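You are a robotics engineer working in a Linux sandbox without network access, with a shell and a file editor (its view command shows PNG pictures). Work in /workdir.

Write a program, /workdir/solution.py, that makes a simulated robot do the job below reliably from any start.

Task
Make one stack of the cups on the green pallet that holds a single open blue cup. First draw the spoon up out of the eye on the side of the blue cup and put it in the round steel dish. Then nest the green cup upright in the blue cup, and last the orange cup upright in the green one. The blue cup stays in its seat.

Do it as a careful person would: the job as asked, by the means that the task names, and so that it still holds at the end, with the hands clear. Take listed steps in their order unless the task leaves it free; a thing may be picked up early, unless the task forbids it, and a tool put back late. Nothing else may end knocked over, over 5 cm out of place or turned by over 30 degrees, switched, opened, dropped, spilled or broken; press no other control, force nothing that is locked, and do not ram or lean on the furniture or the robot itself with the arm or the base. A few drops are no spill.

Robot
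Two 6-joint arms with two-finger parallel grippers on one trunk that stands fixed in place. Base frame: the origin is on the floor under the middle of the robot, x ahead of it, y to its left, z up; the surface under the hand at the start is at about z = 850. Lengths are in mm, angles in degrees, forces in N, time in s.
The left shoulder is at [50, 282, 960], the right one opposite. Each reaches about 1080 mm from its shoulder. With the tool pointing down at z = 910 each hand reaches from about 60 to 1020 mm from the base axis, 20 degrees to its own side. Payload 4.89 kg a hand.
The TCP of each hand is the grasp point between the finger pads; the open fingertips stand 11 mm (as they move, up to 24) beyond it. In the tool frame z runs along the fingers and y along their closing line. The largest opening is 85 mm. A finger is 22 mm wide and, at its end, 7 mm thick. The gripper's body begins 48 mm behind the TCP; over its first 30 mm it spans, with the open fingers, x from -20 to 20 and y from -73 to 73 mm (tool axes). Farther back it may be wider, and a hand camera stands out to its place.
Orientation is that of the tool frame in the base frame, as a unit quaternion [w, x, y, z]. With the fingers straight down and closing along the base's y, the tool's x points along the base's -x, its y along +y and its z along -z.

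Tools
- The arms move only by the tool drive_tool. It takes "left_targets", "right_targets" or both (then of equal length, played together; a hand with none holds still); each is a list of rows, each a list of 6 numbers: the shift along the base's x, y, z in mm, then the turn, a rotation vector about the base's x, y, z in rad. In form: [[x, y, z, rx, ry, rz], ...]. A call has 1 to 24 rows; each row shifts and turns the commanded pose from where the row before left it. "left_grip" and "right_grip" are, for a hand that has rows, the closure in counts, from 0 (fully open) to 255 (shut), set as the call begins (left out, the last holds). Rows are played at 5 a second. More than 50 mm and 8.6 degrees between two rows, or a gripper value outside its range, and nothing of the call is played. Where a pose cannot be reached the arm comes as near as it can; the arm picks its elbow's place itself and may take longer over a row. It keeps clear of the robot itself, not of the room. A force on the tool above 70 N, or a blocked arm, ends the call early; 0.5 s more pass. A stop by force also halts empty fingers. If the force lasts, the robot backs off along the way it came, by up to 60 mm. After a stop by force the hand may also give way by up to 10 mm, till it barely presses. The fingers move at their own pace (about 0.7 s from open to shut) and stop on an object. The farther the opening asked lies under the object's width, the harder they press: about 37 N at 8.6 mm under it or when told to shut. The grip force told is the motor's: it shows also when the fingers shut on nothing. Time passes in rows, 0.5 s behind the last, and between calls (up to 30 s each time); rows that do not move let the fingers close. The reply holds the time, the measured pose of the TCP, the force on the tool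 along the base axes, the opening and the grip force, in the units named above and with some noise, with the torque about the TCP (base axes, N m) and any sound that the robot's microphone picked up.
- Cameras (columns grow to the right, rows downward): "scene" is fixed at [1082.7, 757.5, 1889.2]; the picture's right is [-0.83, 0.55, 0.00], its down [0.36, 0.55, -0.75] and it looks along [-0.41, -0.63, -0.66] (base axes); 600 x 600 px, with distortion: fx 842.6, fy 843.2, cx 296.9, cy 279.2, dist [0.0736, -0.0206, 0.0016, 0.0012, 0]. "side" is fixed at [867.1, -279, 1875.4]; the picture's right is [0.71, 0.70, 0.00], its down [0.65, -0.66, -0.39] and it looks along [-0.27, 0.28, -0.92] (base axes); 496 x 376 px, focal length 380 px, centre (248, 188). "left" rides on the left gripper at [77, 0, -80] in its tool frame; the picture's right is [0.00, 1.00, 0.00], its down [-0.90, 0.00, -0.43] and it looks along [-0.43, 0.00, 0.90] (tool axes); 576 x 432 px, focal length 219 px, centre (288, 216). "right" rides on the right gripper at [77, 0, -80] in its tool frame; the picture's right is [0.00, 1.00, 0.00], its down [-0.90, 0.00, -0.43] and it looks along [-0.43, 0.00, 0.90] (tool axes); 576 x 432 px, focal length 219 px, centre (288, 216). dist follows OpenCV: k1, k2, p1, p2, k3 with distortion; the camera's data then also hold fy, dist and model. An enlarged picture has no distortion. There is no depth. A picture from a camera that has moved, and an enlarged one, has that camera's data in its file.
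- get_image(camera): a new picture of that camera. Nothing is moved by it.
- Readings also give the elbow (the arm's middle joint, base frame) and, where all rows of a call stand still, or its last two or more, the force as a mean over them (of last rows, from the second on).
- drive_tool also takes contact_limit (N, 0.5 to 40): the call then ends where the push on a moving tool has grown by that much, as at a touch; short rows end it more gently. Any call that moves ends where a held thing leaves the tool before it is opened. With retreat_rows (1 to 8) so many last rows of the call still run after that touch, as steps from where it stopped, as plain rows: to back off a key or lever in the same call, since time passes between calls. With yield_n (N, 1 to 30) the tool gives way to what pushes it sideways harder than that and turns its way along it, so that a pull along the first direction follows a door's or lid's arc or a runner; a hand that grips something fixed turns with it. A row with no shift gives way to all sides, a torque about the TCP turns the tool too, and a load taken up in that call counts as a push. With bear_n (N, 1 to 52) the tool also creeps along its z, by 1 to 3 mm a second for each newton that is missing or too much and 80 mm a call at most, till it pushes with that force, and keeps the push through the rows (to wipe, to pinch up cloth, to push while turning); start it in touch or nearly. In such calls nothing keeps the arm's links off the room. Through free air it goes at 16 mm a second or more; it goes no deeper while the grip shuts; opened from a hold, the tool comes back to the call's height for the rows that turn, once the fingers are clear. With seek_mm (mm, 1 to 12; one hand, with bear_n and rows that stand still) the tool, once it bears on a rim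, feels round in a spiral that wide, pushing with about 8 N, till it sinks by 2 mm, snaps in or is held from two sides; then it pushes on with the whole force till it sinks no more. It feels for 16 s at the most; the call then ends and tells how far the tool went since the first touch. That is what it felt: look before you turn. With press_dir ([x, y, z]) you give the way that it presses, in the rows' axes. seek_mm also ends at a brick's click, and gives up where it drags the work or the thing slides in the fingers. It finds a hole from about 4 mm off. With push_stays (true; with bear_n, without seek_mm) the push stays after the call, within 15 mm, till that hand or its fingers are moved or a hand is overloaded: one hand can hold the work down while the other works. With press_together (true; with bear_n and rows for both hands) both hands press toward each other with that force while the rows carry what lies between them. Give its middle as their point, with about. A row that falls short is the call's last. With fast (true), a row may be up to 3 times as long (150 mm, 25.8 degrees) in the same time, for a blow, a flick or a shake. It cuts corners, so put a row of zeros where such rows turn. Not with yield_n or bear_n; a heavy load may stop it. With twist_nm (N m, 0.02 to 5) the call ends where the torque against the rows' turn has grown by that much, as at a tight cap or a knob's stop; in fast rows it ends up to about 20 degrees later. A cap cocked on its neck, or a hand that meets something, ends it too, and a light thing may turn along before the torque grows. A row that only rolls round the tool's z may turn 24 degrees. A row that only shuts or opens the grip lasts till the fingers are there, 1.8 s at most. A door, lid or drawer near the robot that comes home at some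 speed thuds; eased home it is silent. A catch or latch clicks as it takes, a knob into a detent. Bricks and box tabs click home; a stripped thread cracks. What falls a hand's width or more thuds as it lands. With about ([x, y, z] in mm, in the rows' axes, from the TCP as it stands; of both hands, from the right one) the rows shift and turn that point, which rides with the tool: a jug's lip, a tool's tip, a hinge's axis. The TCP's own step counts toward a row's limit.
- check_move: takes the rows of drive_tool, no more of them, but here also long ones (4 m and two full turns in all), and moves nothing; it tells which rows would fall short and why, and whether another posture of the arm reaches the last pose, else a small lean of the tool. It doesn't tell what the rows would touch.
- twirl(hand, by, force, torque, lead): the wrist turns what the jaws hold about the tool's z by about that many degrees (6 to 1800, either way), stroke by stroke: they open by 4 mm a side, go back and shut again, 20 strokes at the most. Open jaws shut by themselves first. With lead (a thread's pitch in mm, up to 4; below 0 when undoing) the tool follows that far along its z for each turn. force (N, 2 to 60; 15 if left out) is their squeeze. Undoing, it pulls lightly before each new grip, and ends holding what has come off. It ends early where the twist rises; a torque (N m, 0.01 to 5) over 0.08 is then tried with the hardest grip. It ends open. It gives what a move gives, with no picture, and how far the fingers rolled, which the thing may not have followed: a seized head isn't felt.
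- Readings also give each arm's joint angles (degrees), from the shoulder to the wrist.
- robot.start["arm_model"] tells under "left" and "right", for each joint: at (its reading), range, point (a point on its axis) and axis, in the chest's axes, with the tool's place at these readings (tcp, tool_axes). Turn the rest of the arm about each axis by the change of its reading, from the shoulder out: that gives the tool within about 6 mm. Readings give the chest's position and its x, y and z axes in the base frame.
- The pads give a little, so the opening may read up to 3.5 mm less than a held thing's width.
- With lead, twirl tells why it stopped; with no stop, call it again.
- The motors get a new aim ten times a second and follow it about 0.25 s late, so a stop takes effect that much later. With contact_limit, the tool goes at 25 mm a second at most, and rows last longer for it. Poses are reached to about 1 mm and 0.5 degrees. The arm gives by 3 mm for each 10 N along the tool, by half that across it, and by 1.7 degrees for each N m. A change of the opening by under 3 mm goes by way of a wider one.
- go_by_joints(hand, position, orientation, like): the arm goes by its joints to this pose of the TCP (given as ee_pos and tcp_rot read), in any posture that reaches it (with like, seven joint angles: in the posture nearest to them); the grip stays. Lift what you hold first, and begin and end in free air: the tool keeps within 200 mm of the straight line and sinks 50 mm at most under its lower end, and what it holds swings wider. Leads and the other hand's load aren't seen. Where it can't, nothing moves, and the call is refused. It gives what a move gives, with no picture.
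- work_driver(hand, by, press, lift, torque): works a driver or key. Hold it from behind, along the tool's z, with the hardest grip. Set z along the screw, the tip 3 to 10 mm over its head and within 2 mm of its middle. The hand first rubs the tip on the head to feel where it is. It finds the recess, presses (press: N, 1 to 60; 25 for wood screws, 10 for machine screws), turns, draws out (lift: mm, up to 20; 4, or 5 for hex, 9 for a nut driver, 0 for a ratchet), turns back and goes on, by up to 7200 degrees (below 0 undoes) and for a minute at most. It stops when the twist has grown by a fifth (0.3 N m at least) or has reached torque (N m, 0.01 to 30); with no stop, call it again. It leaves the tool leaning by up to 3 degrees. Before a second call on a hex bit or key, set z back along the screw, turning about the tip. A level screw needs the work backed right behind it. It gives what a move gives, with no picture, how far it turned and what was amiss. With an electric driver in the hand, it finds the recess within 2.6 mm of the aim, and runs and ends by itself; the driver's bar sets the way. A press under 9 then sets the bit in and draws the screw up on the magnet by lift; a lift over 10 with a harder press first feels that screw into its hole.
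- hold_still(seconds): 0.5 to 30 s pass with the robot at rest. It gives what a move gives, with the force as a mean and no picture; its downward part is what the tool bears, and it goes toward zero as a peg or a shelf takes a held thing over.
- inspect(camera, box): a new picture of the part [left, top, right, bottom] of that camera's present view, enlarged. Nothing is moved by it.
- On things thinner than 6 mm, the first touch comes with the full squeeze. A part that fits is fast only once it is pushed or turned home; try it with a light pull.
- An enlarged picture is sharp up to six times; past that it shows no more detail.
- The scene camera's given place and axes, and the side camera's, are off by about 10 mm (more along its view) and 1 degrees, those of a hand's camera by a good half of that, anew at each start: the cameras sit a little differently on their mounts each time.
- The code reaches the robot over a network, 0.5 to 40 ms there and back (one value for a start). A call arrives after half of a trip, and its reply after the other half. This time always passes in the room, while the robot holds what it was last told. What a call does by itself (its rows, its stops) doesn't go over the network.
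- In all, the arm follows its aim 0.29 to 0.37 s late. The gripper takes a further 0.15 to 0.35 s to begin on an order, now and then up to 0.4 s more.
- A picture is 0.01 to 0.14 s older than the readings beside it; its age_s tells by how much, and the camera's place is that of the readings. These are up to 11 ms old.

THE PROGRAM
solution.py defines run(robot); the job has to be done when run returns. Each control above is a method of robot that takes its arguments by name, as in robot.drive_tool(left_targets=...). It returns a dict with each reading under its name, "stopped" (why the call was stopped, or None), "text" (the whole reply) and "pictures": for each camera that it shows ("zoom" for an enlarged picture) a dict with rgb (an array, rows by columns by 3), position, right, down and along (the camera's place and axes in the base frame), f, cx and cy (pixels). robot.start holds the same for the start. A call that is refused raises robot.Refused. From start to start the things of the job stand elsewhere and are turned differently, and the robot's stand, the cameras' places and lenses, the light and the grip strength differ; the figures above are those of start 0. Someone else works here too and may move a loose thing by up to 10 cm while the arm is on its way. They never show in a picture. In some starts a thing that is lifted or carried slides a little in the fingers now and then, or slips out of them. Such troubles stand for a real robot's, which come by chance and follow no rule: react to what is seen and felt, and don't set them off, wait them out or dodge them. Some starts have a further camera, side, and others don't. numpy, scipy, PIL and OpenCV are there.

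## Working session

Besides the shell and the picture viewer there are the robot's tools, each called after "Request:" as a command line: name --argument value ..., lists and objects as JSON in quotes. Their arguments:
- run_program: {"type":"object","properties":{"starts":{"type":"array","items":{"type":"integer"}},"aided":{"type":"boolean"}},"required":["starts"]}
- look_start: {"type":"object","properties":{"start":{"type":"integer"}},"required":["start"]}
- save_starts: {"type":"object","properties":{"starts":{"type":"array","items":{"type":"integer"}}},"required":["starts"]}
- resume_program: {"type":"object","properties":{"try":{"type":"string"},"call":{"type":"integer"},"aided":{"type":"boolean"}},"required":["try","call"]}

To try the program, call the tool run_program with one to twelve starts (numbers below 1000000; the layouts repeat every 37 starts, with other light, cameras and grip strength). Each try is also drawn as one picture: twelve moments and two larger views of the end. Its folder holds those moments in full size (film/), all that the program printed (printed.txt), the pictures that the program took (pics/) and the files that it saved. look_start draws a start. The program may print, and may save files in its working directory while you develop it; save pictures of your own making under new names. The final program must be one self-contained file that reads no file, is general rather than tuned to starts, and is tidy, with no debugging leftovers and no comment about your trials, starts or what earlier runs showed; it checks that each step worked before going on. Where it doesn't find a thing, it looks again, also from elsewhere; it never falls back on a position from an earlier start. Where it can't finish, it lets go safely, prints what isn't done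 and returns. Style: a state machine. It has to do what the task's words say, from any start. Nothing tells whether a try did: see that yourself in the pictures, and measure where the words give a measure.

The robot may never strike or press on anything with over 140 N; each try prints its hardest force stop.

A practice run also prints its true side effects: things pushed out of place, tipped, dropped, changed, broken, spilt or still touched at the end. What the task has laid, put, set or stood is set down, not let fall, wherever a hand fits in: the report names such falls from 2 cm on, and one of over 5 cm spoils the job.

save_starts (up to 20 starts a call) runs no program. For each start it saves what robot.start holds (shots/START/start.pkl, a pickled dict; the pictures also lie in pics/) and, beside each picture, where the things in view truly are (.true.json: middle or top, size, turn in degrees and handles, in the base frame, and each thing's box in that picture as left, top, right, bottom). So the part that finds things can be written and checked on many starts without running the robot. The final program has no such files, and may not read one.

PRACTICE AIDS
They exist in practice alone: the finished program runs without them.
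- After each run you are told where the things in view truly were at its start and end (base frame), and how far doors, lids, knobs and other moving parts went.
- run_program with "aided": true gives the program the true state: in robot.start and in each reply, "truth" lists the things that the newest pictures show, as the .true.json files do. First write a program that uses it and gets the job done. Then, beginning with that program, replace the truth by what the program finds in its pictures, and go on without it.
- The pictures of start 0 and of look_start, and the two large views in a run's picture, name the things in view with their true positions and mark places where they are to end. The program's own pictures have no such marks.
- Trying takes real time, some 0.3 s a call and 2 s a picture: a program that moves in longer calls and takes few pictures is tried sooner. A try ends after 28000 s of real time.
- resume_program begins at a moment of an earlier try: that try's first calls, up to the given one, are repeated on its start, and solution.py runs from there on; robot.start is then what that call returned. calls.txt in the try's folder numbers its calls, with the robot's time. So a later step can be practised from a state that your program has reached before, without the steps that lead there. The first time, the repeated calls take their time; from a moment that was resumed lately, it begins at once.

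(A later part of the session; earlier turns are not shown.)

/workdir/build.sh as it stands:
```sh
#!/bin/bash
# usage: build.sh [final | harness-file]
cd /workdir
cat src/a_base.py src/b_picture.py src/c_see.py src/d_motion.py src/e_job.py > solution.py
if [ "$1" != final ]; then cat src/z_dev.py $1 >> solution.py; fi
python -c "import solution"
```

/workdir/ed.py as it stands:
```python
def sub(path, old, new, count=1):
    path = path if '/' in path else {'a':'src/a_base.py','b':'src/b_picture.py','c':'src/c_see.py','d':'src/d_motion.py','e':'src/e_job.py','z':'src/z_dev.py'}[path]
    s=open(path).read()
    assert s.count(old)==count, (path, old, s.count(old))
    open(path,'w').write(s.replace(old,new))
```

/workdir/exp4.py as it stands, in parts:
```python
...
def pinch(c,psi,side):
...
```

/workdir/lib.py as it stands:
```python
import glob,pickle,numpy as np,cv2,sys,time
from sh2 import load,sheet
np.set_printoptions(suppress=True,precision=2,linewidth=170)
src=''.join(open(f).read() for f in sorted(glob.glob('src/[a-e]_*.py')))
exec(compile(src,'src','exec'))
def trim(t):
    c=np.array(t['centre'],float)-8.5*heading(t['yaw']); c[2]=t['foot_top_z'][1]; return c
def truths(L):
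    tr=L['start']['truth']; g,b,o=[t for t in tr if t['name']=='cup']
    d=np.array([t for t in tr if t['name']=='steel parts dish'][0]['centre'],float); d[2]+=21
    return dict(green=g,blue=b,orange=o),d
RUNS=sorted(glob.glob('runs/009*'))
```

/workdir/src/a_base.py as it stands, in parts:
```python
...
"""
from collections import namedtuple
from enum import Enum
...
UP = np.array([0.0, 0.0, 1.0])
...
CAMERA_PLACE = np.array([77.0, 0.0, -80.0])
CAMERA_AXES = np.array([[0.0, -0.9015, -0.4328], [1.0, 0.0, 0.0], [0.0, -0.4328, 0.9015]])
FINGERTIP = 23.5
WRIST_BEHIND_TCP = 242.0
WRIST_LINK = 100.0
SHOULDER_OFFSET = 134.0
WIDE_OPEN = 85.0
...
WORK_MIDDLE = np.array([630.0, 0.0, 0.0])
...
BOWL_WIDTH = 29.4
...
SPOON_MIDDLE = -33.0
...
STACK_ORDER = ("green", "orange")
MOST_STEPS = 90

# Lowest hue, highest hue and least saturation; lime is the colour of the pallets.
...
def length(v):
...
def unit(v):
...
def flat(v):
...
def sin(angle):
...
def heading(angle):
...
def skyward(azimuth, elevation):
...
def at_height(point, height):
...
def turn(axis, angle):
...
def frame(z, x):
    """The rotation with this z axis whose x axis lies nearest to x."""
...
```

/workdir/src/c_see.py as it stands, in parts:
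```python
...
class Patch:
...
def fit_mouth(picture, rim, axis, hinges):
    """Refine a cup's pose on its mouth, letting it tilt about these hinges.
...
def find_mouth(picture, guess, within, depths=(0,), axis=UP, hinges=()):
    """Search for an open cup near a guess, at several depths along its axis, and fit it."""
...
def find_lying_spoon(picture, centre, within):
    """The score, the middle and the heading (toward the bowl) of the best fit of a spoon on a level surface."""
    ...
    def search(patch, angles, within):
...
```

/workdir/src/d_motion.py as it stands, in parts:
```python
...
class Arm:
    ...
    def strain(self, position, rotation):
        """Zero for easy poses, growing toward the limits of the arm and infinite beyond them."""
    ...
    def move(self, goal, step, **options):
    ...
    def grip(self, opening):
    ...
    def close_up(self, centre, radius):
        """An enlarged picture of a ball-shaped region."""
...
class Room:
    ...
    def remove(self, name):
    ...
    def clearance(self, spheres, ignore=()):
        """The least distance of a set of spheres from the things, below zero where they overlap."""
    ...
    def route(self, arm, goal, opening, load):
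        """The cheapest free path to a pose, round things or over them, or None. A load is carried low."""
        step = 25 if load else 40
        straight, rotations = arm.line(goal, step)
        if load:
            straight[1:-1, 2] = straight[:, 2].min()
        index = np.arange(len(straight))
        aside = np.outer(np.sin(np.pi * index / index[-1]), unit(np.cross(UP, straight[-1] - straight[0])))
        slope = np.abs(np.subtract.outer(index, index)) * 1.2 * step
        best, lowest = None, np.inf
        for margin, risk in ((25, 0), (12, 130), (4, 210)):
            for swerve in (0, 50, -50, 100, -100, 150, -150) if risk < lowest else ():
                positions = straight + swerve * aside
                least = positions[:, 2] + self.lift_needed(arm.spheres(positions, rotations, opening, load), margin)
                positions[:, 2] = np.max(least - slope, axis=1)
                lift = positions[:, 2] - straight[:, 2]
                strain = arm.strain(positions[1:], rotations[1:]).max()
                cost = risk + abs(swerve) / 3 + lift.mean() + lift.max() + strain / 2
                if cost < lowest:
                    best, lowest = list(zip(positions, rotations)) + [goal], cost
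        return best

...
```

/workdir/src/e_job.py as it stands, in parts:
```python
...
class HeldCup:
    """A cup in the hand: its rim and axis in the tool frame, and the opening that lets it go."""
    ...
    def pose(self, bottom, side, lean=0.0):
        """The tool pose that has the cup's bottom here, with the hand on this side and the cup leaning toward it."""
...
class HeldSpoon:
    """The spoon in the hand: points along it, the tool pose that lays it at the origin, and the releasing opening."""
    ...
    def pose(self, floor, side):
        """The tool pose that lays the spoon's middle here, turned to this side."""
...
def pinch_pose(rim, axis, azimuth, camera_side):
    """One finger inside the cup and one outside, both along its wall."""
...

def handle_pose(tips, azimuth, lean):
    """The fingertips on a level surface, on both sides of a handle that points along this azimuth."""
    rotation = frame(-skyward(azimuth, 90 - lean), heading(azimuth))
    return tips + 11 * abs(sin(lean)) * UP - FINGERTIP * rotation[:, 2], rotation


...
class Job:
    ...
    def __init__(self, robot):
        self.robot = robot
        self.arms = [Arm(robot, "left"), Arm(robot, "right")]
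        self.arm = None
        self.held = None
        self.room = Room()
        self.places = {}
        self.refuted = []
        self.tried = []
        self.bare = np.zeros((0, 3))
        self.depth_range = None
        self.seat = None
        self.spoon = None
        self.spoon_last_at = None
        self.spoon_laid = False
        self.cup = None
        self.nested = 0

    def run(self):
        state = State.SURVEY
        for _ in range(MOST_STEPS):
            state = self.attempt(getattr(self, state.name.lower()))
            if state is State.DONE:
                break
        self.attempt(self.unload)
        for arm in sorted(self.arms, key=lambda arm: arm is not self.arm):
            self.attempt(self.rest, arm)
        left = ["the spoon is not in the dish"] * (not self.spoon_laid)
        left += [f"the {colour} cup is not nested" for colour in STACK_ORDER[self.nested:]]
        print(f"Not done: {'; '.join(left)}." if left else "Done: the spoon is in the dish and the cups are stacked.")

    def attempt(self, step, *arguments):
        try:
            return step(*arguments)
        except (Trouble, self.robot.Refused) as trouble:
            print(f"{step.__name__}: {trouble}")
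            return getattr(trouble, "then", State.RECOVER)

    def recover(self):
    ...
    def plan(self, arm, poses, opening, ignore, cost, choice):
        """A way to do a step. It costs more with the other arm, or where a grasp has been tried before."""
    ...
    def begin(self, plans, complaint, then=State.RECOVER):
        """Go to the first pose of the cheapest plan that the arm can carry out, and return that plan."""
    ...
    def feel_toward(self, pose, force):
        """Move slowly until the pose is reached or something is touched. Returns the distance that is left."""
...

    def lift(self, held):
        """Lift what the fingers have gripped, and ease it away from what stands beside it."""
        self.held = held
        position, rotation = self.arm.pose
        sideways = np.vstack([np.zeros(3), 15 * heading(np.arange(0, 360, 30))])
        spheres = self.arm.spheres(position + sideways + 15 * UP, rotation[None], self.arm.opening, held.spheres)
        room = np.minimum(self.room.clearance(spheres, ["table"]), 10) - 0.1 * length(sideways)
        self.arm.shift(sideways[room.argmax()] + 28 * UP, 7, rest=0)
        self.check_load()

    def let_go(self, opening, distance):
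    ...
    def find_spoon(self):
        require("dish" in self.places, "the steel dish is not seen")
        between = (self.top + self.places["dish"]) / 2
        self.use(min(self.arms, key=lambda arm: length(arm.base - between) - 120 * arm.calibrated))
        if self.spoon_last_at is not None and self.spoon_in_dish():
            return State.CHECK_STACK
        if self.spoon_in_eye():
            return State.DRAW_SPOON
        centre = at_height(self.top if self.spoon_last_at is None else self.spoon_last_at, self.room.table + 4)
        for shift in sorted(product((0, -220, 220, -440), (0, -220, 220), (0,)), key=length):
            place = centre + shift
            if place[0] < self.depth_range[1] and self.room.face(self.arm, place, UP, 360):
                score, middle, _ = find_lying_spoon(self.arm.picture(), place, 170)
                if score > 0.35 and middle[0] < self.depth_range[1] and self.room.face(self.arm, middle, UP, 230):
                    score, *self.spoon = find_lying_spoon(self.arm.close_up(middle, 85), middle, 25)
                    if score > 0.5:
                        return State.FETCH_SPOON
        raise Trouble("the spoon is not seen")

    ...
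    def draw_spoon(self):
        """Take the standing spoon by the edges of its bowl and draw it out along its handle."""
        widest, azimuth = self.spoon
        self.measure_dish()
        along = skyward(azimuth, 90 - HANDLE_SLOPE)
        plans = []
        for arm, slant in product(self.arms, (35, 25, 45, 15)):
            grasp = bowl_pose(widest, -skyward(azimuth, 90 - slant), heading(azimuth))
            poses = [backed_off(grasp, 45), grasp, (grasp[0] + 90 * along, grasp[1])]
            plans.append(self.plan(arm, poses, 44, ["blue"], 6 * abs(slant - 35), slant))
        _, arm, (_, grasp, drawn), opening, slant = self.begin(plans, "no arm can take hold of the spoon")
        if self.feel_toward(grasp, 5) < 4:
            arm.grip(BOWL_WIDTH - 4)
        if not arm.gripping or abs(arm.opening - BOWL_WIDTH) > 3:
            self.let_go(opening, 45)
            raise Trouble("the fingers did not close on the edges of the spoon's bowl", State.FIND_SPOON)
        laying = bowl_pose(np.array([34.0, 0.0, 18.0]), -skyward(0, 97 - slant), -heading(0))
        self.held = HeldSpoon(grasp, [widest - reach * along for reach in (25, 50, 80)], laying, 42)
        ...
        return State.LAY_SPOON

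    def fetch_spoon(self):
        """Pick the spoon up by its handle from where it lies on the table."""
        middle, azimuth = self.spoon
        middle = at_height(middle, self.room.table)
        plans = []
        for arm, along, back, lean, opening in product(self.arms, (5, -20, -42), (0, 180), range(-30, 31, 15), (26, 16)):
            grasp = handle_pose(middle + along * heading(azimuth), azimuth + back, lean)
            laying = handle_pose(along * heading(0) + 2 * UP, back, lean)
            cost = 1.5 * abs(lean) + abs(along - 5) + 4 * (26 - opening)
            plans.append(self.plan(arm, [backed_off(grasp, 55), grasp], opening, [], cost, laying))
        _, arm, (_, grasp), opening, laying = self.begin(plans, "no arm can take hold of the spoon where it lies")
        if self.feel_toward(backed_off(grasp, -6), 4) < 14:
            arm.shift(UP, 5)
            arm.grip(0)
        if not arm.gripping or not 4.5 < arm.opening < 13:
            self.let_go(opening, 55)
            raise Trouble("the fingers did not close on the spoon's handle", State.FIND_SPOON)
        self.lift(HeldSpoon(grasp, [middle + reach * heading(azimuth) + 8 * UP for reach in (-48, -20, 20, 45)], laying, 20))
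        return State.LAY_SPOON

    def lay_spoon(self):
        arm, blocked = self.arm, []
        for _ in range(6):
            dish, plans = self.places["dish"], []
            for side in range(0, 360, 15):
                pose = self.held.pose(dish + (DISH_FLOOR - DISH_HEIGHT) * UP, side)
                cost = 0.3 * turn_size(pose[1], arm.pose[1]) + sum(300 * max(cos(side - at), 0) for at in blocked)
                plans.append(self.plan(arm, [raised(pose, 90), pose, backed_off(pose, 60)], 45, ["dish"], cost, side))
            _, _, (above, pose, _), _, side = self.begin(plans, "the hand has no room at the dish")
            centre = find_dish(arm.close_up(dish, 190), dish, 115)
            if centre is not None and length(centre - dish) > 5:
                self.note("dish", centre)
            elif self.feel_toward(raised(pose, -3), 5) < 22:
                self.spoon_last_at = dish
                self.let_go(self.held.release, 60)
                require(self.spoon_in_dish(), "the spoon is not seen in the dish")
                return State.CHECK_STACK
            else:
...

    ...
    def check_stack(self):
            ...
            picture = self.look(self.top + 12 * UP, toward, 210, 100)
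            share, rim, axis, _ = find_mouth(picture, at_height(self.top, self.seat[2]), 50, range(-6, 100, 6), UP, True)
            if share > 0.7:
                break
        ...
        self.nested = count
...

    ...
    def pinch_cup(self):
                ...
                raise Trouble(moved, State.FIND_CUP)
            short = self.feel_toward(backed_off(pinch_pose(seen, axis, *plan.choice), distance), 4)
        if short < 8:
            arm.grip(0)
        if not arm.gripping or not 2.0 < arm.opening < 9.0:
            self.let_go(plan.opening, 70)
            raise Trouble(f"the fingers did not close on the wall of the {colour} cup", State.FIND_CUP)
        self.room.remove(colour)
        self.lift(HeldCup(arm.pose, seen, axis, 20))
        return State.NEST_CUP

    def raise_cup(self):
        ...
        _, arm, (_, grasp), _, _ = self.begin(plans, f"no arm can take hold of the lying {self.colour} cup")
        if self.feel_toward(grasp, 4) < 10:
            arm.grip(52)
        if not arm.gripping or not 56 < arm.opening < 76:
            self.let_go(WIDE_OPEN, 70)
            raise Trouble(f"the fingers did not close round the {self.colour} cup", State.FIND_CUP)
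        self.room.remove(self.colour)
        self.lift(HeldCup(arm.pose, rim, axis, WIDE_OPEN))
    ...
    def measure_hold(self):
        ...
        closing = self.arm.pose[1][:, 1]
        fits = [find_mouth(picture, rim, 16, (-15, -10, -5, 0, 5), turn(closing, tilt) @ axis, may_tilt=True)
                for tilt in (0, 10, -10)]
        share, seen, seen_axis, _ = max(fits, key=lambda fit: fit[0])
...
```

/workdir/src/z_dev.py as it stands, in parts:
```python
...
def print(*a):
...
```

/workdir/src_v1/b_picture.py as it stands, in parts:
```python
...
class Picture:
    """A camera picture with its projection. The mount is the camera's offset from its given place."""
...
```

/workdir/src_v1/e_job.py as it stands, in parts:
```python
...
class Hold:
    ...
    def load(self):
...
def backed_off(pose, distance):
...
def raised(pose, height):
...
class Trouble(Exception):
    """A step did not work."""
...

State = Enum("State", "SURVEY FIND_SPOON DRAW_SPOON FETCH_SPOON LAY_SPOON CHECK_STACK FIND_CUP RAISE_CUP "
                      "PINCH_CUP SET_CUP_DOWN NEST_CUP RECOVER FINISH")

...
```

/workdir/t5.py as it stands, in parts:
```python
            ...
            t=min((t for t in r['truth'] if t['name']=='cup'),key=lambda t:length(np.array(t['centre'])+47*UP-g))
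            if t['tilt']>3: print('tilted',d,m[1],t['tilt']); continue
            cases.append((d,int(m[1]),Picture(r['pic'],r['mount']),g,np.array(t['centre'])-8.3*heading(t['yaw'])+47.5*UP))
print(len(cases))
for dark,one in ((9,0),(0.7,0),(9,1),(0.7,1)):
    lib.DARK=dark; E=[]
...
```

```bash
cd /workdir && python - <<'EOF'
s=open('t5.py').read()
s=s.replace("print('tilted',d,m[1],t['tilt']); ","")
s=s[:s.index("for dark,one")]+'''
lib.DARK=0.7
for d,i,p,g,t in cases:
    closing=p.given_axes[:,0]; R=p.given_axes@CAMERA_AXES.T; P=p.given_position-R@CAMERA_PLACE
    o=[]
    for one in (1,0):
        sh,rim,ax,_=max((find_mouth(p,g,16,(-15,-10,-5,0,5),turn(closing,k)@UP,closing if one else np.eye(3)[:2]) for k in (0,10,-10)),key=lambda f:f[0])
        o+=[np.round((rim-P)@R,1),np.round(ax@R*57.3,1)[:2]]
    print(d[5:],i,'truth',np.round((t-P)@R,1),'guess',np.round((g-P)@R,1),*o)
'''
open('t5.py','w').write(s)
EOF
python t5.py
```

```text
22
011_start3 24 truth [ -0.1 -37.8   5.4] guess [ -0.5 -39.    2.5] [ -0.1 -37.8   6. ] [ 0.2 -8.6] [ -0.6 -38.2   7.1] [ 0.5 -7.9]
011_start3 41 truth [-0.3 38.3  0.4] guess [ 1.  39.5  0.3] [-1.8 39.5  2. ] [0.6 8.6] [-1.4 38.9  1.3] [0.2 8.5]
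011_start4 44 truth [-1.5 38.   4.4] guess [-1.4 38.4  0.2] [-1.8 37.9  4.5] [0.  8.4] [-1.8 37.8  4.3] [-0.   8.5]
011_start4 45 truth [-1.2 37.2  4.6] guess [-2.5 38.7  6. ] [-2.5 38.7  6.1] [0.3 7.5] [-2.  38.2  4.9] [0.1 8.2]
012_start14 61 truth [  0.6 -37.6   1.6] guess [  1.3 -38.7   1.6] [  0.1 -38.3   2.2] [ 0.5 -8.2] [  1.3 -37.   -0.2] [-0.  -9.4]
012_start14 89 truth [ 0.1 38.8  1.7] guess [ 2.3 36.6 -0.1] [ 1.8 37.6  0.7] [0.9 9.3] [ 1.2 38.3  2. ] [1.1 8.6]
012_start16 64 truth [-0.4 38.4  2.2] guess [ 0.6 39.6  2.1] [-1.1 38.3  2.3] [-0.3  8.5] [-0.9 38.   1.7] [-0.4  8.8]
012_start16 66 truth [-1.  40.4  2. ] guess [ 0.5 36.7 -0.9] [ 0.4 36.8 -0.8] [-0.4 10.5] [ 0.1 36.9 -0.2] [-0.8  9.8]
012_start6 159 truth [  0.  -38.2   1.6] guess [ -1.1 -39.3   1.9] [ -0.6 -37.9   2.1] [ 0.2 -8.4] [ -0.8 -38.    2.3] [ 0.2 -8.3]
012_start8 47 truth [-0.1 37.8 -0.1] guess [ 0.9 37.8  0.3] [-1.1 38.3  0.3] [0.  8.1] [-0.9 38.1 -0.1] [0.  8.4]
012_start8 48 truth [-0.9 39.7  0.3] guess [ 0.3 36.6 -2.8] [ 0.4 36.5 -2.8] [-0.6  9.7] [-1.7 39.1  1.5] [0.5 7.7]
014_start15 49 truth [-0.7 38.1  0.8] guess [-0.2 38.5  1.5] [-0.9 38.3  2.1] [0.2 8. ] [-0.8 38.2  1.9] [0.3 8.3]
014_start15 50 truth [ 0.3 37.5  1.1] guess [-2.3 40.2  4.7] [-2.2 40.2  4.7] [1.1 7.2] [-0.7 38.1  1.7] [0.2 8.4]
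014_start15 78 truth [-0.5 39.2  0.5] guess [-1.1 40.1  1.7] [-0.2 37.8  1.3] [0.4 8.3] [-0.1 37.7  1.2] [0.4 8.4]
014_start17 69 truth [ -1.3 -38.4   1. ] guess [ -0.5 -38.9   0.2] [ -0.5 -37.5  -0.3] [ 0.1 -8.5] [  0.2 -36.5  -1.9] [-0.3 -9.3]
014_start17 92 truth [-0.1 37.9  1.5] guess [ 0.7 37.6  0.6] [-0.2 38.4  1.2] [-0.3  8.3] [-0.7 39.2  2.2] [-0.   7.9]
014_start17 93 truth [ 0.5 37.3  1. ] guess [-1.4 39.9  3.1] [-1.1 39.7  3. ] [0.1 7.4] [-0.5 38.8  1.7] [-0.2  8. ]
014_start17 94 truth [ 0.3 39.   1.2] guess [ 1.1 36.5 -1.1] [ 0.7 37.4 -0.6] [-0.6  9.4] [-0.2 38.4  1.1] [-0.3  8.4]
014_start17 95 truth [ 0.1 36.3  1.4] guess [-1.6 40.   3.9] [-1.6 40.3  4.1] [0.1 6.6] [ 0.1 38.1  0.6] [-0.5  8.5]
014_start17 96 truth [ 0.  39.   1.3] guess [ 1.5 36.3 -2.1] [ 0.9 37.1 -1. ] [-0.7  9.5] [-0.8 39.3  2.4] [0.  7.8]
014_start17 97 truth [ 0.4 37.8  0.9] guess [-1.1 40.   3.3] [-1.  39.6  2.9] [-0.   7.3] [-0.1 38.4  1.1] [-0.4  8.3]
014_start17 105 truth [ -0.3 -37.9   2. ] guess [ -0.5 -38.6   1.2] [  0.  -37.4   1.3] [ 0.3 -8.5] [  0.9 -36.3  -0.6] [-0.2 -9.5]
```

```bash
cd /workdir && cat > t6.py <<'EOF'
from lib import *
import re,lib,collections
R=collections.defaultdict(list)
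for d in sorted(glob.glob('runs/01[14]_*')):
    L=load(d)['log']; st=None
    for l in open(d+'/dbg.txt'):
        m=re.search(r'STATE (\w+)',l)
        if m: st=m[1]
        m=re.search(r'find_mouth \(pic(\d+),(\[[^]]*\])\) -> \(([\d.]+),(\[[^]]*\]),(\[[^]]*\])',l)
        if m and st!='nest_cup' and float(m[3])>0.4:
            r=L[int(m[1])]; p=Picture(r['pic'],r['mount']); o=[]
            for dark in (9,0.7):
                lib.DARK=dark; o.append(fit_mouth(p,np.array(eval(m[4]),float),unit(np.array(eval(m[5]),float)),()))
            R[st].append((o[0][0],o[1][0],length(o[0][1]-o[1][1]),d,m[1]))
for k,v in R.items():
    a=np.array([x[:3] for x in v]); print(k,len(v),'min',a.min(0),'maxdrop',(a[:,0]-a[:,1]).max(),'max shift',a[:,2].max(), sorted(v,key=lambda x:x[1])[0][3:])
EOF
python t6.py
```

```text
find_spoon 122 min [0.78 0.78 0.  ] maxdrop 0.06666666666666676 max shift 0.1849163328714315 ('runs/011_start3', '8')
check_stack 34 min [0.96 0.96 0.  ] maxdrop 0.0 max shift 0.0 ('runs/014_start15', '51')
find_cup 20 min [0.99 0.99 0.  ] maxdrop 0.0 max shift 0.0 ('runs/014_start15', '55')
pinch_cup 86 min [0.48 0.52 0.  ] maxdrop 0.05555555555555558 max shift 2.8915344959727864 ('runs/011_start5', '22')
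```

```bash
cd /workdir && python - <<'EOF'
from ed import sub
sub('c','- DARK','- 0.7')
sub('d','''                strain = arm.strain(positions[1:], rotations[1:]).max()
''','''                strain = arm.strain(positions, rotations)[(index > 1) | (lift > 1) | (index == index[-1])].max()
''')
sub('e','''def handle_pose(tips, azimuth, lean):
    """The fingertips on a level surface, on both sides of a handle that points along this azimuth."""
    rotation = frame(-skyward(azimuth, 90 - lean), heading(azimuth))
    return tips + 11 * abs(sin(lean)) * UP - FINGERTIP * rotation[:, 2], rotation
''','''def fingertip_pose(point, azimuth, lean=0.0):
    """The lowest part of the fingertips at a point, with the hand leaning toward this azimuth."""
    rotation = frame(-skyward(azimuth, 90 - lean), heading(azimuth))
    return point - rotation @ (FINGER_WIDTH / 2 * np.sign(lean), 0.0, FINGERTIP), rotation
''')
sub('a','FINGERTIP = 23.5\n','FINGERTIP = 23.5\nFINGER_WIDTH = 22.0\n')
sub('a','''MOST_STEPS = 90
''','''MOST_STEPS = 120
MOST_REPEATS = 6
''')
sub('a','from collections import namedtuple','from collections import Counter, namedtuple')
sub('a','''"SURVEY FIND_SPOON DRAW_SPOON FETCH_SPOON LAY_SPOON CHECK_STACK FIND_CUP RAISE_CUP "
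                      "PINCH_CUP SET_CUP_DOWN NEST_CUP RECOVER DONE")''','''"SURVEY FIND_SPOON DRAW_SPOON FETCH_SPOON DRAG_SPOON LAY_SPOON CHECK_STACK FIND_CUP "
                      "RAISE_CUP PINCH_CUP SET_CUP_DOWN NEST_CUP RECOVER DONE")''')
sub('e','''        self.tried = []
''','''        self.tried = []
        self.troubles = Counter()
''')
sub('e','''            if state is State.DONE:
                break
''','''            if state is State.DONE or max(self.troubles.values(), default=0) > MOST_REPEATS:
                break
''')
sub('e','''            print(f"{step.__name__}: {trouble}")
''','''            print(f"{step.__name__}: {trouble}")
            self.troubles[str(trouble)] += 1
''')
sub('e','''    def lift(self, held):''','''    def close_on(self, what, arrived, opening, widths, then):
        """Close the fingers if they have arrived. Back off unless they stop between these widths."""
        before = self.arm.opening
        if arrived:
            self.arm.grip(opening)
        if not self.arm.gripping or not widths[0] < self.arm.opening < widths[1]:
            self.let_go(before, 55)
            raise Trouble(f"the fingers did not close on {what}", then)

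    def close_on_bowl(self, arrived):
        self.close_on("the spoon's bowl", arrived, BOWL_WIDTH - 4, (BOWL_WIDTH - 2.5, BOWL_WIDTH + 3), State.FIND_SPOON)

    def lift(self, held):''')
sub('e','''        _, arm, (_, grasp, drawn), opening, slant = self.begin(plans, "no arm can take hold of the spoon")
        if self.feel_toward(grasp, 5) < 4:
            arm.grip(BOWL_WIDTH - 4)
        if not arm.gripping or abs(arm.opening - BOWL_WIDTH) > 3:
            self.let_go(opening, 45)
            raise Trouble("the fingers did not close on the edges of the spoon's bowl", State.FIND_SPOON)
''','''        _, arm, (_, grasp, drawn), _, slant = self.begin(plans, "no arm can take hold of the spoon")
        self.close_on_bowl(self.feel_toward(grasp, 5) < 4)
''')
s=open('src/e_job.py').read()
i=s.index('    def fetch_spoon(self):'); j=s.index('    def lay_spoon(self):')
s=s[:i]+'''    def fetch_spoon(self):
        """Pick the spoon up from the table by the edges of its bowl."""
        middle, azimuth = self.spoon
        plans = []
        for arm, back, aside in product(self.arms, (0, 180), (0, 9, -9, 18, -18)):
            grasp = fingertip_pose(middle - SPOON_MIDDLE * heading(azimuth), azimuth + back + aside)
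            laying = fingertip_pose(-SPOON_MIDDLE * heading(0) + 2 * UP, back + aside)
            plans.append(self.plan(arm, [raised(grasp, 55), grasp], 40, [], 6 * abs(aside), laying))
        _, arm, (_, grasp), _, laying = self.begin([plan for plan in plans if plan.cost < 500],
                                                   "the hand has no room at the spoon's bowl", State.DRAG_SPOON)
        on_table = self.feel_toward(raised(grasp, -6), 4) < 9
        arm.shift(2 * UP, 5)
        self.close_on_bowl(on_table)
        points = middle + np.outer((-48, -20, 10), heading(azimuth)) + 8 * UP
        self.lift(HeldSpoon(grasp, points, laying, 42))
        return State.LAY_SPOON

    def drag_spoon(self):
        """Press the shut fingers on the lying spoon's handle and slide it to where there is more room."""
        middle, azimuth = self.spoon
        plans = []
        for shift in 70 * heading(azimuth + np.array([0, 25, -25, 180, 155, -155])):
            bowl = middle - SPOON_MIDDLE * heading(azimuth) + shift
            crowding = max(90 - self.room.clearance(np.append(bowl, 0)[None], ["table"]), 0)
            cost = 4 * crowding + length(flat(bowl - WORK_MIDDLE))
            for arm, side, lean in product(self.arms, range(0, 360, 30), (0, 25)):
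                press = fingertip_pose(middle - 25 * heading(azimuth), side, lean)
                poses = [backed_off(press, 55), press, (press[0] + shift, press[1])]
                plans.append(self.plan(arm, poses, 0, [], cost, shift))
        _, arm, (_, press, _), _, shift = self.begin(plans, "no arm can reach the spoon where it lies")
        if self.feel_toward(backed_off(press, -6), 4) < 16:
            arm.shift(shift, 5, bear_n=6, press_dir=[0, 0, -1])
        arm.move(backed_off(arm.pose, 55), 10)
        return State.FIND_SPOON

'''+s[j:]
open('src/e_job.py','w').write(s)
sub('e','''                    score, *self.spoon = find_lying_spoon(self.arm.close_up(middle, 85), middle, 25)
                    if score > 0.5:
                        return State.FETCH_SPOON
''','''                    score, middle, azimuth = find_lying_spoon(self.arm.close_up(middle, 85), middle, 25)
                    if score > 0.5:
                        self.spoon_last_at = middle
                        self.spoon = at_height(middle, self.room.table), azimuth
                        return State.FETCH_SPOON
''')
sub('e','''            share, rim, axis, _ = find_mouth(picture, at_height(self.top, self.seat[2]), 50, range(-6, 100, 6), UP, True)
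''','''            guess = at_height(self.top, self.seat[2])
            share, rim, axis, _ = find_mouth(picture, guess, 50, range(-6, 100, 6), hinges=np.eye(3)[:2])
''')
sub('e','''            short = self.feel_toward(backed_off(pinch_pose(seen, axis, *plan.choice), distance), 4)
        if short < 8:
            arm.grip(0)
        if not arm.gripping or not 2.0 < arm.opening < 9.0:
            self.let_go(plan.opening, 70)
            raise Trouble(f"the fingers did not close on the wall of the {colour} cup", State.FIND_CUP)
        self.room.remove(colour)
        self.lift(HeldCup(arm.pose, seen, axis, 20))
''','''            pinch = pinch_pose(seen, axis, *plan.choice)
            short = self.feel_toward(backed_off(pinch, distance), 4)
        self.close_on(f"the wall of the {colour} cup", short < 8, 0, (2, 9), State.FIND_CUP)
        self.room.remove(colour)
        self.lift(HeldCup(backed_off(pinch, -(arm.pose[0] - pinch[0]) @ pinch[1][:, 2]), seen, axis, 20))
''')
sub('e','''        if self.feel_toward(grasp, 4) < 10:
            arm.grip(52)
        if not arm.gripping or not 56 < arm.opening < 76:
            self.let_go(WIDE_OPEN, 70)
            raise Trouble(f"the fingers did not close round the {self.colour} cup", State.FIND_CUP)
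''','''        self.close_on(f"the body of the {self.colour} cup", self.feel_toward(grasp, 4) < 10, 52, (56, 76), State.FIND_CUP)
''')
sub('e','''        fits = [find_mouth(picture, rim, 16, (-15, -10, -5, 0, 5), turn(closing, tilt) @ axis, may_tilt=True)
''','''        fits = [find_mouth(picture, rim, 16, (-15, -10, -5, 0, 5), turn(closing, tilt) @ axis, closing)
''')
sub('e','HeldCup(backed_off(pinch, -(arm.pose[0] - pinch[0]) @ pinch[1][:, 2]), seen, axis, 20)','HeldCup(pinch, seen, axis, 20)')
EOF
./build.sh && awk 'length>120{print FILENAME": "FNR": "length}' src/[a-e]_*.py
```

```text
src/a_base.py: 36: 121
src/c_see.py: 231: 121
src/e_job.py: 504: 122
```

Request:
run_program --starts '[43,44,45,46,47,48,49,50,51,52,53,54]' --aided true

```text
start 43: the program ran to its end; ended at 187 s after 137 calls; force stops 0; side effects: none; picture: runs/018_start43/film.png
truly, at the start (base frame, mm): coffee spoon middle [746.0, 43.0, 942.0], turned -24.0 degrees; steel parts dish middle [460.0, -255.0, 871.0], turned 30.0 degrees; cup middle [461.0, -36.0, 898.0], turned 111.0 degrees; cup middle [754.0, 82.0, 925.0], turned -100.0 degrees; cup middle [414.0, 182.0, 898.0], turned -172.0 degrees; cup pallet middle [812.0, 144.0, 875.0], turned -90.0 degrees; puzzle tray middle [620.0, 420.0, 856.0], turned -88.0 degrees
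truly, at the end (base frame, mm): coffee spoon middle [465.0, -257.0, 867.0], turned 90.0 degrees; steel parts dish middle [460.0, -255.0, 871.0], turned 30.0 degrees; cup middle [754.0, 98.0, 950.0], turned 110.0 degrees; cup middle [756.0, 82.0, 925.0], turned -100.0 degrees; cup middle [750.0, 94.0, 974.0], turned 153.0 degrees; lid stopper middle [528.0, 735.0, 872.0], turned to 0.0 degrees (shut 0.0, open 80.0)
truly, parts that move: lid stopper turns from 0 (shut) to 80 (open) degrees: 0 at the start, 0 to 0 on the way, 0 at the end
lay_spoon: the load has slipped out of the fingers
Done: the spoon is in the dish and the cups are stacked.

start 44: the program ran to its end; ended at 176 s after 134 calls; force stops 0; side effects: none; picture: runs/018_start44/film.png
truly, at the start (base frame, mm): coffee spoon middle [844.0, -100.0, 942.0], turned -24.0 degrees; steel parts dish middle [550.0, -366.0, 871.0], turned -37.0 degrees; cup middle [617.0, -149.0, 898.0], turned 75.0 degrees; cup middle [852.0, -61.0, 925.0], turned -100.0 degrees; cup middle [396.0, -8.0, 898.0], turned 16.0 degrees
truly, at the end (base frame, mm): coffee spoon middle [544.0, -364.0, 867.0], turned 92.0 degrees; steel parts dish middle [550.0, -366.0, 871.0], turned -37.0 degrees; cup middle [854.0, -45.0, 949.0], turned 80.0 degrees; cup middle [852.0, -61.0, 925.0], turned -99.0 degrees; cup middle [861.0, -50.0, 974.0], turned 21.0 degrees; lid stopper middle [528.0, 735.0, 872.0], turned to 0.0 degrees (shut 0.0, open 80.0)
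truly, parts that move: lid stopper turns from 0 (shut) to 80 (open) degrees: 0 at the start, 0 to 0 on the way, 0 at the end
pinch_cup: the orange cup is not as it was seen
Done: the spoon is in the dish and the cups are stacked.

start 45: the program ran to its end; ended at 174 s after 136 calls; force stops 0; side effects: none; picture: runs/018_start45/film.png
truly, at the start (base frame, mm): coffee spoon middle [673.0, -6.0, 943.0], turned -97.0 degrees; steel parts dish middle [523.0, -446.0, 871.0], turned 94.0 degrees; cup middle [625.0, -187.0, 898.0], turned 126.0 degrees; cup middle [680.0, 32.0, 925.0], turned -100.0 degrees; cup middle [389.0, 173.0, 898.0], turned 36.0 degrees; L-shaped puzzle piece middle [626.0, -414.0, 853.0], turned -172.0 degrees; puzzle tile middle [662.0, -459.0, 853.0], turned -84.0 degrees; stepped puzzle piece middle [638.0, -512.0, 853.0], turned -174.0 degrees; cup pallet middle [739.0, 94.0, 876.0], turned -90.0 degrees
truly, at the end (base frame, mm): coffee spoon middle [525.0, -444.0, 867.0], turned 76.0 degrees; steel parts dish middle [523.0, -446.0, 871.0], turned 94.0 degrees; cup middle [676.0, 50.0, 949.0], turned 124.0 degrees; cup middle [680.0, 34.0, 925.0], turned -101.0 degrees; cup middle [688.0, 38.0, 972.0], turned -33.0 degrees; lid stopper middle [528.0, 685.0, 872.0], turned to 0.0 degrees (shut 0.0, open 80.0); cup lid middle [519.0, 704.0, 860.0], turned 110.0 degrees
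truly, parts that move: lid stopper turns from 0 (shut) to 80 (open) degrees: 0 at the start, 0 to 0 on the way, 0 at the end
pinch_cup: the green cup is not as it was seen
Done: the spoon is in the dish and the cups are stacked.

start 46: the program ran to its end; ended at 241 s after 179 calls; force stops 0; side effects: none; picture: runs/018_start46/film.png
truly, at the start (base frame, mm): coffee spoon middle [773.0, 43.0, 942.0], turned -24.0 degrees; steel parts dish middle [625.0, -227.0, 871.0], turned 176.0 degrees; cup middle [450.0, 26.0, 898.0], turned -38.0 degrees; cup middle [781.0, 82.0, 925.0], turned -100.0 degrees; cup middle [451.0, 197.0, 898.0], turned 55.0 degrees; puzzle tray middle [620.0, 420.0, 856.0], turned -88.0 degrees
truly, at the end (base frame, mm): coffee spoon middle [631.0, -227.0, 867.0], turned 90.0 degrees; steel parts dish middle [625.0, -227.0, 871.0], turned 176.0 degrees; cup middle [788.0, 87.0, 949.0], turned -34.0 degrees; cup middle [779.0, 83.0, 925.0], turned -102.0 degrees; cup middle [785.0, 98.0, 972.0], turned 56.0 degrees
truly, parts that move: lid stopper turns from 0 (shut) to 80 (open) degrees: 0 at the start, 0 to 0 on the way, 0 at the end
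raise_cup: no arm can take hold of the lying orange cup
Done: the spoon is in the dish and the cups are stacked.

start 47: the program ran to its end; ended at 230 s after 163 calls; force stops 0; side effects: none; picture: runs/018_start47/film.png
truly, at the start (base frame, mm): coffee spoon middle [844.0, 75.0, 942.0], turned -24.0 degrees; steel parts dish middle [804.0, -42.0, 873.0], turned 7.0 degrees; cup middle [375.0, 105.0, 898.0], turned 81.0 degrees; cup middle [852.0, 114.0, 925.0], turned -100.0 degrees; cup middle [543.0, 190.0, 898.0], turned 47.0 degrees
truly, at the end (base frame, mm): coffee spoon middle [799.0, -47.0, 869.0], turned 135.0 degrees; steel parts dish middle [804.0, -42.0, 873.0], turned 7.0 degrees; cup middle [855.0, 132.0, 949.0], turned 78.0 degrees; cup middle [852.0, 116.0, 925.0], turned -102.0 degrees; cup middle [860.0, 128.0, 972.0], turned 35.0 degrees; lid stopper middle [529.0, 685.0, 872.0], turned to 0.0 degrees (shut 0.0, open 80.0); cup lid middle [519.0, 703.0, 860.0], turned 110.0 degrees
truly, parts that move: lid stopper turns from 0 (shut) to 80 (open) degrees: 0 at the start, 0 to 0 on the way, 0 at the end; rail carriage slides from 0 (shut) to 300 (open) mm: 0 at the start, 0 to 0 on the way, 0 at the end
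pinch_cup: the orange cup is not as it was seen
Done: the spoon is in the dish and the cups are stacked.

start 48: the program ran to its end; ended at 185 s after 138 calls; force stops 0; side effects: none; picture: runs/018_start48/film.png
truly, at the start (base frame, mm): coffee spoon middle [842.0, -94.0, 943.0], turned -38.0 degrees; steel parts dish middle [626.0, -303.0, 871.0], turned -160.0 degrees; cup middle [701.0, -67.0, 898.0], turned 93.0 degrees; cup middle [849.0, -55.0, 926.0], turned -100.0 degrees; cup middle [638.0, 166.0, 898.0], turned 165.0 degrees; puzzle tray middle [620.0, 370.0, 856.0], turned -88.0 degrees
truly, at the end (base frame, mm): coffee spoon middle [630.0, -300.0, 867.0], turned 87.0 degrees; steel parts dish middle [626.0, -303.0, 871.0], turned -160.0 degrees; cup middle [848.0, -36.0, 951.0], turned 92.0 degrees; cup middle [847.0, -53.0, 926.0], turned -100.0 degrees; cup middle [841.0, -41.0, 977.0], turned 151.0 degrees
truly, parts that move: lid stopper turns from 0 (shut) to 80 (open) degrees: 0 at the start, 0 to 0 on the way, 0 at the end
pinch_cup: the orange cup is not as it was seen
Done: the spoon is in the dish and the cups are stacked.

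start 49: the program ran to its end; ended at 187 s after 138 calls; force stops 0; side effects: none; picture: runs/018_start49/film.png
truly, at the start (base frame, mm): coffee spoon middle [794.0, -104.0, 942.0], turned -24.0 degrees; steel parts dish middle [726.0, -320.0, 871.0], turned -177.0 degrees; cup middle [539.0, -124.0, 898.0], turned 76.0 degrees; cup middle [802.0, -65.0, 925.0], turned -100.0 degrees; cup middle [416.0, 181.0, 898.0], turned 32.0 degrees; L-shaped puzzle piece middle [749.0, -511.0, 853.0], turned -172.0 degrees; cup pallet middle [600.0, -655.0, 875.0], turned -90.0 degrees; puzzle tile middle [785.0, -556.0, 853.0], turned -84.0 degrees; stepped puzzle piece middle [761.0, -609.0, 853.0], turned -174.0 degrees
truly, at the end (base frame, mm): coffee spoon middle [727.0, -321.0, 867.0], turned 92.0 degrees; steel parts dish middle [726.0, -320.0, 871.0], turned -177.0 degrees; cup middle [805.0, -47.0, 949.0], turned 75.0 degrees; cup middle [801.0, -63.0, 925.0], turned -102.0 degrees; cup middle [811.0, -58.0, 972.0], turned -17.0 degrees
truly, parts that move: lid stopper turns from 0 (shut) to 80 (open) degrees: 0 at the start, 0 to 0 on the way, 0 at the end
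pinch_cup: the green cup is not as it was seen
Done: the spoon is in the dish and the cups are stacked.

start 50: the program ran to its end; ended at 225 s after 157 calls; force stops 0; side effects: none; picture: runs/018_start50/film.png
truly, at the start (base frame, mm): coffee spoon middle [852.0, -7.0, 942.0], turned -24.0 degrees; steel parts dish middle [438.0, -319.0, 871.0], turned 41.0 degrees; cup middle [464.0, -82.0, 898.0], turned 48.0 degrees; cup middle [860.0, 32.0, 925.0], turned -100.0 degrees; cup middle [488.0, 275.0, 898.0], turned -169.0 degrees
truly, at the end (base frame, mm): coffee spoon middle [437.0, -320.0, 867.0], turned 92.0 degrees; steel parts dish middle [438.0, -319.0, 871.0], turned 41.0 degrees; cup middle [867.0, 48.0, 949.0], turned 54.0 degrees; cup middle [860.0, 33.0, 925.0], turned -101.0 degrees; cup middle [855.0, 37.0, 972.0], turned -148.0 degrees
truly, parts that move: lid stopper turns from 0 (shut) to 80 (open) degrees: 0 at the start, 0 to 0 on the way, 0 at the end
pinch_cup: the green cup is not as it was seen
Done: the spoon is in the dish and the cups are stacked.

start 51: the program ran to its end; ended at 164 s after 121 calls; force stops 0; side effects: none; picture: runs/018_start51/film.png
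truly, at the start (base frame, mm): coffee spoon middle [794.0, -82.0, 942.0], turned -24.0 degrees; steel parts dish middle [426.0, -337.0, 871.0], turned 38.0 degrees; cup middle [741.0, -208.0, 898.0], turned -41.0 degrees; cup middle [802.0, -43.0, 925.0], turned -100.0 degrees; cup middle [640.0, 95.0, 898.0], turned -73.0 degrees; puzzle tray middle [570.0, 370.0, 856.0], turned -88.0 degrees
truly, at the end (base frame, mm): coffee spoon middle [429.0, -341.0, 867.0], turned 91.0 degrees; steel parts dish middle [426.0, -337.0, 871.0], turned 38.0 degrees; cup middle [810.0, -39.0, 949.0], turned -36.0 degrees; cup middle [801.0, -42.0, 925.0], turned -104.0 degrees; cup middle [805.0, -42.0, 972.0], turned -78.0 degrees; lid stopper middle [478.0, 685.0, 872.0], turned to 0.0 degrees (shut 0.0, open 80.0); cup lid middle [469.0, 704.0, 860.0], turned 110.0 degrees
truly, parts that move: lid stopper turns from 0 (shut) to 80 (open) degrees: 0 at the start, 0 to 0 on the way, 0 at the end
Done: the spoon is in the dish and the cups are stacked.

start 52: the program ran to its end; ended at 201 s after 138 calls; force stops 0; side effects: none; picture: runs/018_start52/film.png
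truly, at the start (base frame, mm): coffee spoon middle [658.0, 43.0, 942.0], turned -24.0 degrees; steel parts dish middle [347.0, -299.0, 871.0], turned 57.0 degrees; cup middle [287.0, -52.0, 898.0], turned 57.0 degrees; cup middle [666.0, 82.0, 925.0], turned -100.0 degrees; cup middle [326.0, 151.0, 898.0], turned -17.0 degrees; L-shaped puzzle piece middle [612.0, -364.0, 853.0], turned -172.0 degrees; puzzle tile middle [648.0, -409.0, 853.0], turned -84.0 degrees; stepped puzzle piece middle [624.0, -462.0, 853.0], turned -174.0 degrees
truly, at the end (base frame, mm): coffee spoon middle [345.0, -302.0, 867.0], turned 94.0 degrees; steel parts dish middle [347.0, -299.0, 871.0], turned 57.0 degrees; cup middle [674.0, 95.0, 950.0], turned 26.0 degrees; cup middle [665.0, 84.0, 925.0], turned -100.0 degrees; cup middle [669.0, 84.0, 976.0], turned -73.0 degrees
Done: the spoon is in the dish and the cups are stacked.

start 53: the program ran to its end; ended at 197 s after 136 calls; force stops 0; side effects: none; picture: runs/018_start53/film.png
truly, at the start (base frame, mm): coffee spoon middle [741.0, -7.0, 942.0], turned -24.0 degrees; steel parts dish middle [515.0, -302.0, 871.0], turned -143.0 degrees; cup middle [472.0, -3.0, 898.0], turned 165.0 degrees; cup middle [749.0, 32.0, 925.0], turned -100.0 degrees; cup middle [338.0, 173.0, 898.0], turned 158.0 degrees
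truly, at the end (base frame, mm): coffee spoon middle [516.0, -299.0, 867.0], turned 89.0 degrees; steel parts dish middle [515.0, -302.0, 871.0], turned -143.0 degrees; cup middle [742.0, 45.0, 950.0], turned 158.0 degrees; cup middle [748.0, 33.0, 925.0], turned -103.0 degrees; cup middle [744.0, 35.0, 974.0], turned -134.0 degrees; lid stopper middle [529.0, 685.0, 872.0], turned to 0.0 degrees (shut 0.0, open 80.0); cup lid middle [519.0, 703.0, 860.0], turned 110.0 degrees
truly, parts that move: lid stopper turns from 0 (shut) to 80 (open) degrees: 0 at the start, 0 to 0 on the way, 0 at the end
Done: the spoon is in the dish and the cups are stacked.

start 54: the program ran to its end; ended at 258 s after 187 calls; force stops 0; side effects: none; picture: runs/018_start54/film.png
truly, at the start (base frame, mm): coffee spoon middle [784.0, 93.0, 942.0], turned -24.0 degrees; steel parts dish middle [459.0, -274.0, 871.0], turned 13.0 degrees; cup middle [661.0, 69.0, 898.0], turned -168.0 degrees; cup middle [792.0, 132.0, 925.0], turned -100.0 degrees; cup middle [332.0, 164.0, 898.0], turned -175.0 degrees
truly, at the end (base frame, mm): coffee spoon middle [453.0, -273.0, 867.0], turned 91.0 degrees; steel parts dish middle [459.0, -274.0, 871.0], turned 13.0 degrees; cup middle [786.0, 138.0, 949.0], turned -146.0 degrees; cup middle [791.0, 134.0, 925.0], turned -101.0 degrees; cup middle [791.0, 151.0, 972.0], turned 101.0 degrees
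nest_cup: the load has slipped out of the fingers
Done: the spoon is in the dish and the cups are stacked.
```

```bash
cd /workdir && t=$(grep "PRINT raise" runs/018_start46/dbg.txt | sed 's/^\[\([0-9]*\).*/\1/'); python lg.py 018_start46 $((t-14)) $((t+45)) | cut -c1-170; for s in 44 45 47 48 49 50; do t=$(grep "PRINT pinch" runs/018_start$s/dbg.txt | sed 's/^\[\([0-9]*\).*/\1/'); echo == $s; python lg.py 018_start$s $((t-16)) $((t+1)) "truth|fit_cup|find_mouth" | tail -4 | cut -c1-170; done
```

```text
[152.1] go left [755,90,1098] n 19 err [-1.4,1.4,-0.9] post [684,10,93] w 85.3 0.0
[152.1] truth 31 ('cof',[631,-227,867],90,174) ('ste',[625,-227,871],176,0) ('cup',[787,86,949],-34,1) ('cup',[779,83,925],-102,0) ('cup',[451,197,898],55,0)
[152.1] find_mouth (pic31,[775.1,95.3,1000.8]) -> (1.00,[780.6,94.1,1002.5],[0,0,1])
[154.7] go left [795,24,1118] n 8 err [0.8,0,0.7] post [730,23,87] w 85.3 0.1
[154.7] find_mouth (pic32,[780.6,94.1,1002.5]) -> (0.99,[778.3,90.2,1002.9],[0,0,1])
[154.7] fit_mount (((pic28),(pic29),(pic30),(pic31),(pic32)),[778.3,90.2,1002.9]) -> ([-1.87,-2.98,5.21,-0.12,0.01,0.41],[779.8,91.4,996.4],0.12)
[158.8] go left [429,20,1023] n 15 err [0.8,-0.3,-0.2] post [575,-11,-25] w 85.3 0.0
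[158.8] cup_spots ((pic33),orange) -> ([435,165,887.3])
[164.4] go left [490,338,1004] n 24 err [-2.4,-0.8,-1] post [413,-12,-109] w 85.3 0.1
[164.4] cup_spots ((pic35),orange) -> ()
[166.9] go left [582,238,1030] n 9 err [-0.3,-0.2,-0.5] post [615,-20,-111] w 85.3 0.0
[166.9] cup_spots ((pic36),orange) -> ([505,230,887.3])
[166.9] truth 37 ('cup',[485,249,898],57,0)
[166.9] fit_cup ((pic34,pic37),orange) -> (0.59,[528.3,222.4,805.2],[0.9,-0.35,0.25])
[166.9] STATE raise_cup
[166.9] PRINT raise_cup: no arm can take hold of the lying orange cup
[166.9] STATE recover
[166.9] STATE survey
[171.9] go left [437,235,1248] n 17 err [-0.1,1,0.5] post [532,20,-33] w 85.3 0.2
[175.6] go left [462,368,1273] n 15 err [0.3,-1.1,0] post [572,-10,107] w 85.3 0.0
[179.4] go left [340,560,1240] n 16 err [-0.8,1.6,0.4] post [555,-0,53] w 85.3 0.0
[182.3] go right [437,-235,1248] n 11 err [-1.3,0.2,-0.5] post [531,20,32] w 84.6 0.1
[186] go right [462,-368,1273] n 15 err [1.4,-0.4,-1] post [571,-10,-107] w 84.6 0.0
[186] cup_spots ((pic38,pic39,pic40,pic41,pic42,pic43),orange) -> ([500,230,887.3],[1000,-640,887.3])
[186] STATE check_stack
[191.3] go right [699,108,1113] n 18 err [-0.2,0.2,-0.5] post [713,25,-104] w 84.6 0.0
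[191.3] find_mouth (pic44,[779.6,91.3,972]) -> (0.99,[780.5,90.6,995.8],[-0.01,0.01,1])
[191.3] STATE find_cup
[197] go right [340,-560,1240] n 23 err [0.7,-0.8,1.4] post [555,-0,-52] w 84.6 0.2
[200.9] go left [480,69,1018] n 16 err [1.7,-0,-2.4] post [583,-13,-20] w 85.3 0.0
[200.9] cup_spots ((pic45),orange) -> ([470,215,887.3])
[203.9] go left [595,324,1028] n 11 err [0.6,-0.2,1.8] post [570,-15,52] w 85.3 0.1
[203.9] cup_spots ((pic47),orange) -> ([980,-485,887.3],[485,275,887.3])
[203.9] fit_cup ((pic46,pic48),orange) -> (0.72,[480.7,240.9,945.9],[-0,-0.04,1])
[203.9] STATE pinch_cup
[207.6] go left [497,181,1054] n 10 err [-1.5,-0.2,0.3] post [533,-5,57] w 85.3 0.1
[207.6] find_mouth (pic49,[480.7,240.9,945.9]) -> (1.00,[480.1,241.7,946.3],[0,0,1])
[207.6] eye_fit (pic49,[480.1,241.7,946.3]) -> arr(180,)max0.37
[210.2] go left [434,258,1011] n 8 err [0.2,-0.9,0.4] post [372,8,106] w 26.0 0.1
[210.2] plan 6 of 50 open 26 (161.00,-1)
[210.2] find_mouth (pic50,[480.1,241.7,946.3]) -> (0.90,[479.8,241.7,946],[0,0,1])
== 44
[125] fit_cup ((pic27,pic29),orange) -> (0.86,[388.2,-10.1,944.3],[-0.02,-0,1])
[128.5] find_mouth (pic30,[388.2,-10.1,944.3]) -> (0.89,[387.3,-10.4,944.8],[0,0,1])
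[131.8] truth 31 ('cup',[440,33,898],15,0)
[131.8] find_mouth (pic31,[387.3,-10.4,944.8]) -> (0.18,[387.5,6.5,954.2],[0,0,1])
== 45
[89.7] find_mouth (pic21,[629.9,-193.7,944.5]) -> (1.00,[629.2,-194.4,945.3],[0,0,1])
[93.4] find_mouth (pic22,[629.2,-194.4,945.3]) -> (0.91,[629.2,-194.2,945.2],[0,0,1])
[95.5] truth 23 ('cup',[569,-209,898],125,0)
[95.5] find_mouth (pic23,[629.2,-194.4,945.3]) -> (0.00,[643.2,-189.4,949.3],[0,0,1])
== 47
[177.8] fit_cup ((pic33,pic35),orange) -> (0.86,[537.3,183.9,944.7],[-0,0.01,1])
[181.6] find_mouth (pic36,[537.3,183.9,944.7]) -> (1.00,[537.2,184.3,945],[0,0,1])
[184.9] truth 37 ('cup',[483,188,898],46,0)
[184.9] find_mouth (pic37,[537.2,184.3,945]) -> (0.00,[548.2,188.3,949],[0,0,1])
== 48
[134.7] find_mouth (pic30,[644,161.9,947.8]) -> (1.00,[646.1,163.3,947],[0,0,1])
[137.5] find_mouth (pic31,[646.1,163.3,947]) -> (0.90,[645.9,163,946.8],[0,0,1])
[139.8] truth 32 ('cup',[593,116,898],166,0)
[139.8] find_mouth (pic32,[646.1,163.3,947]) -> (0.00,[659.1,166.3,951],[0,0,1])
== 49
[94] find_mouth (pic21,[536.8,-132.4,945.3]) -> (0.97,[537.2,-131.7,945.5],[0,0,1])
[97.8] find_mouth (pic22,[537.2,-131.7,945.5]) -> (0.90,[537.1,-131.8,945.1],[0,0,1])
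[100.1] truth 23 ('cup',[613,-99,898],75,0)
[100.1] find_mouth (pic23,[537.2,-131.7,945.5]) -> (0.30,[538.7,-124.7,937.4],[0,0,1])
== 50
[102.2] find_mouth (pic21,[458.1,-88.7,943.6]) -> (0.99,[457.9,-88.6,944.8],[0,0,1])
[104.9] find_mouth (pic22,[457.9,-88.6,944.8]) -> (0.88,[457.7,-88.2,944.9],[0,0,1])
[107.1] truth 23 ('cup',[546,-45,898],48,0)
[107.1] find_mouth (pic23,[457.9,-88.6,944.8]) -> (0.21,[476.3,-77.5,932.7],[0,0,1])
```

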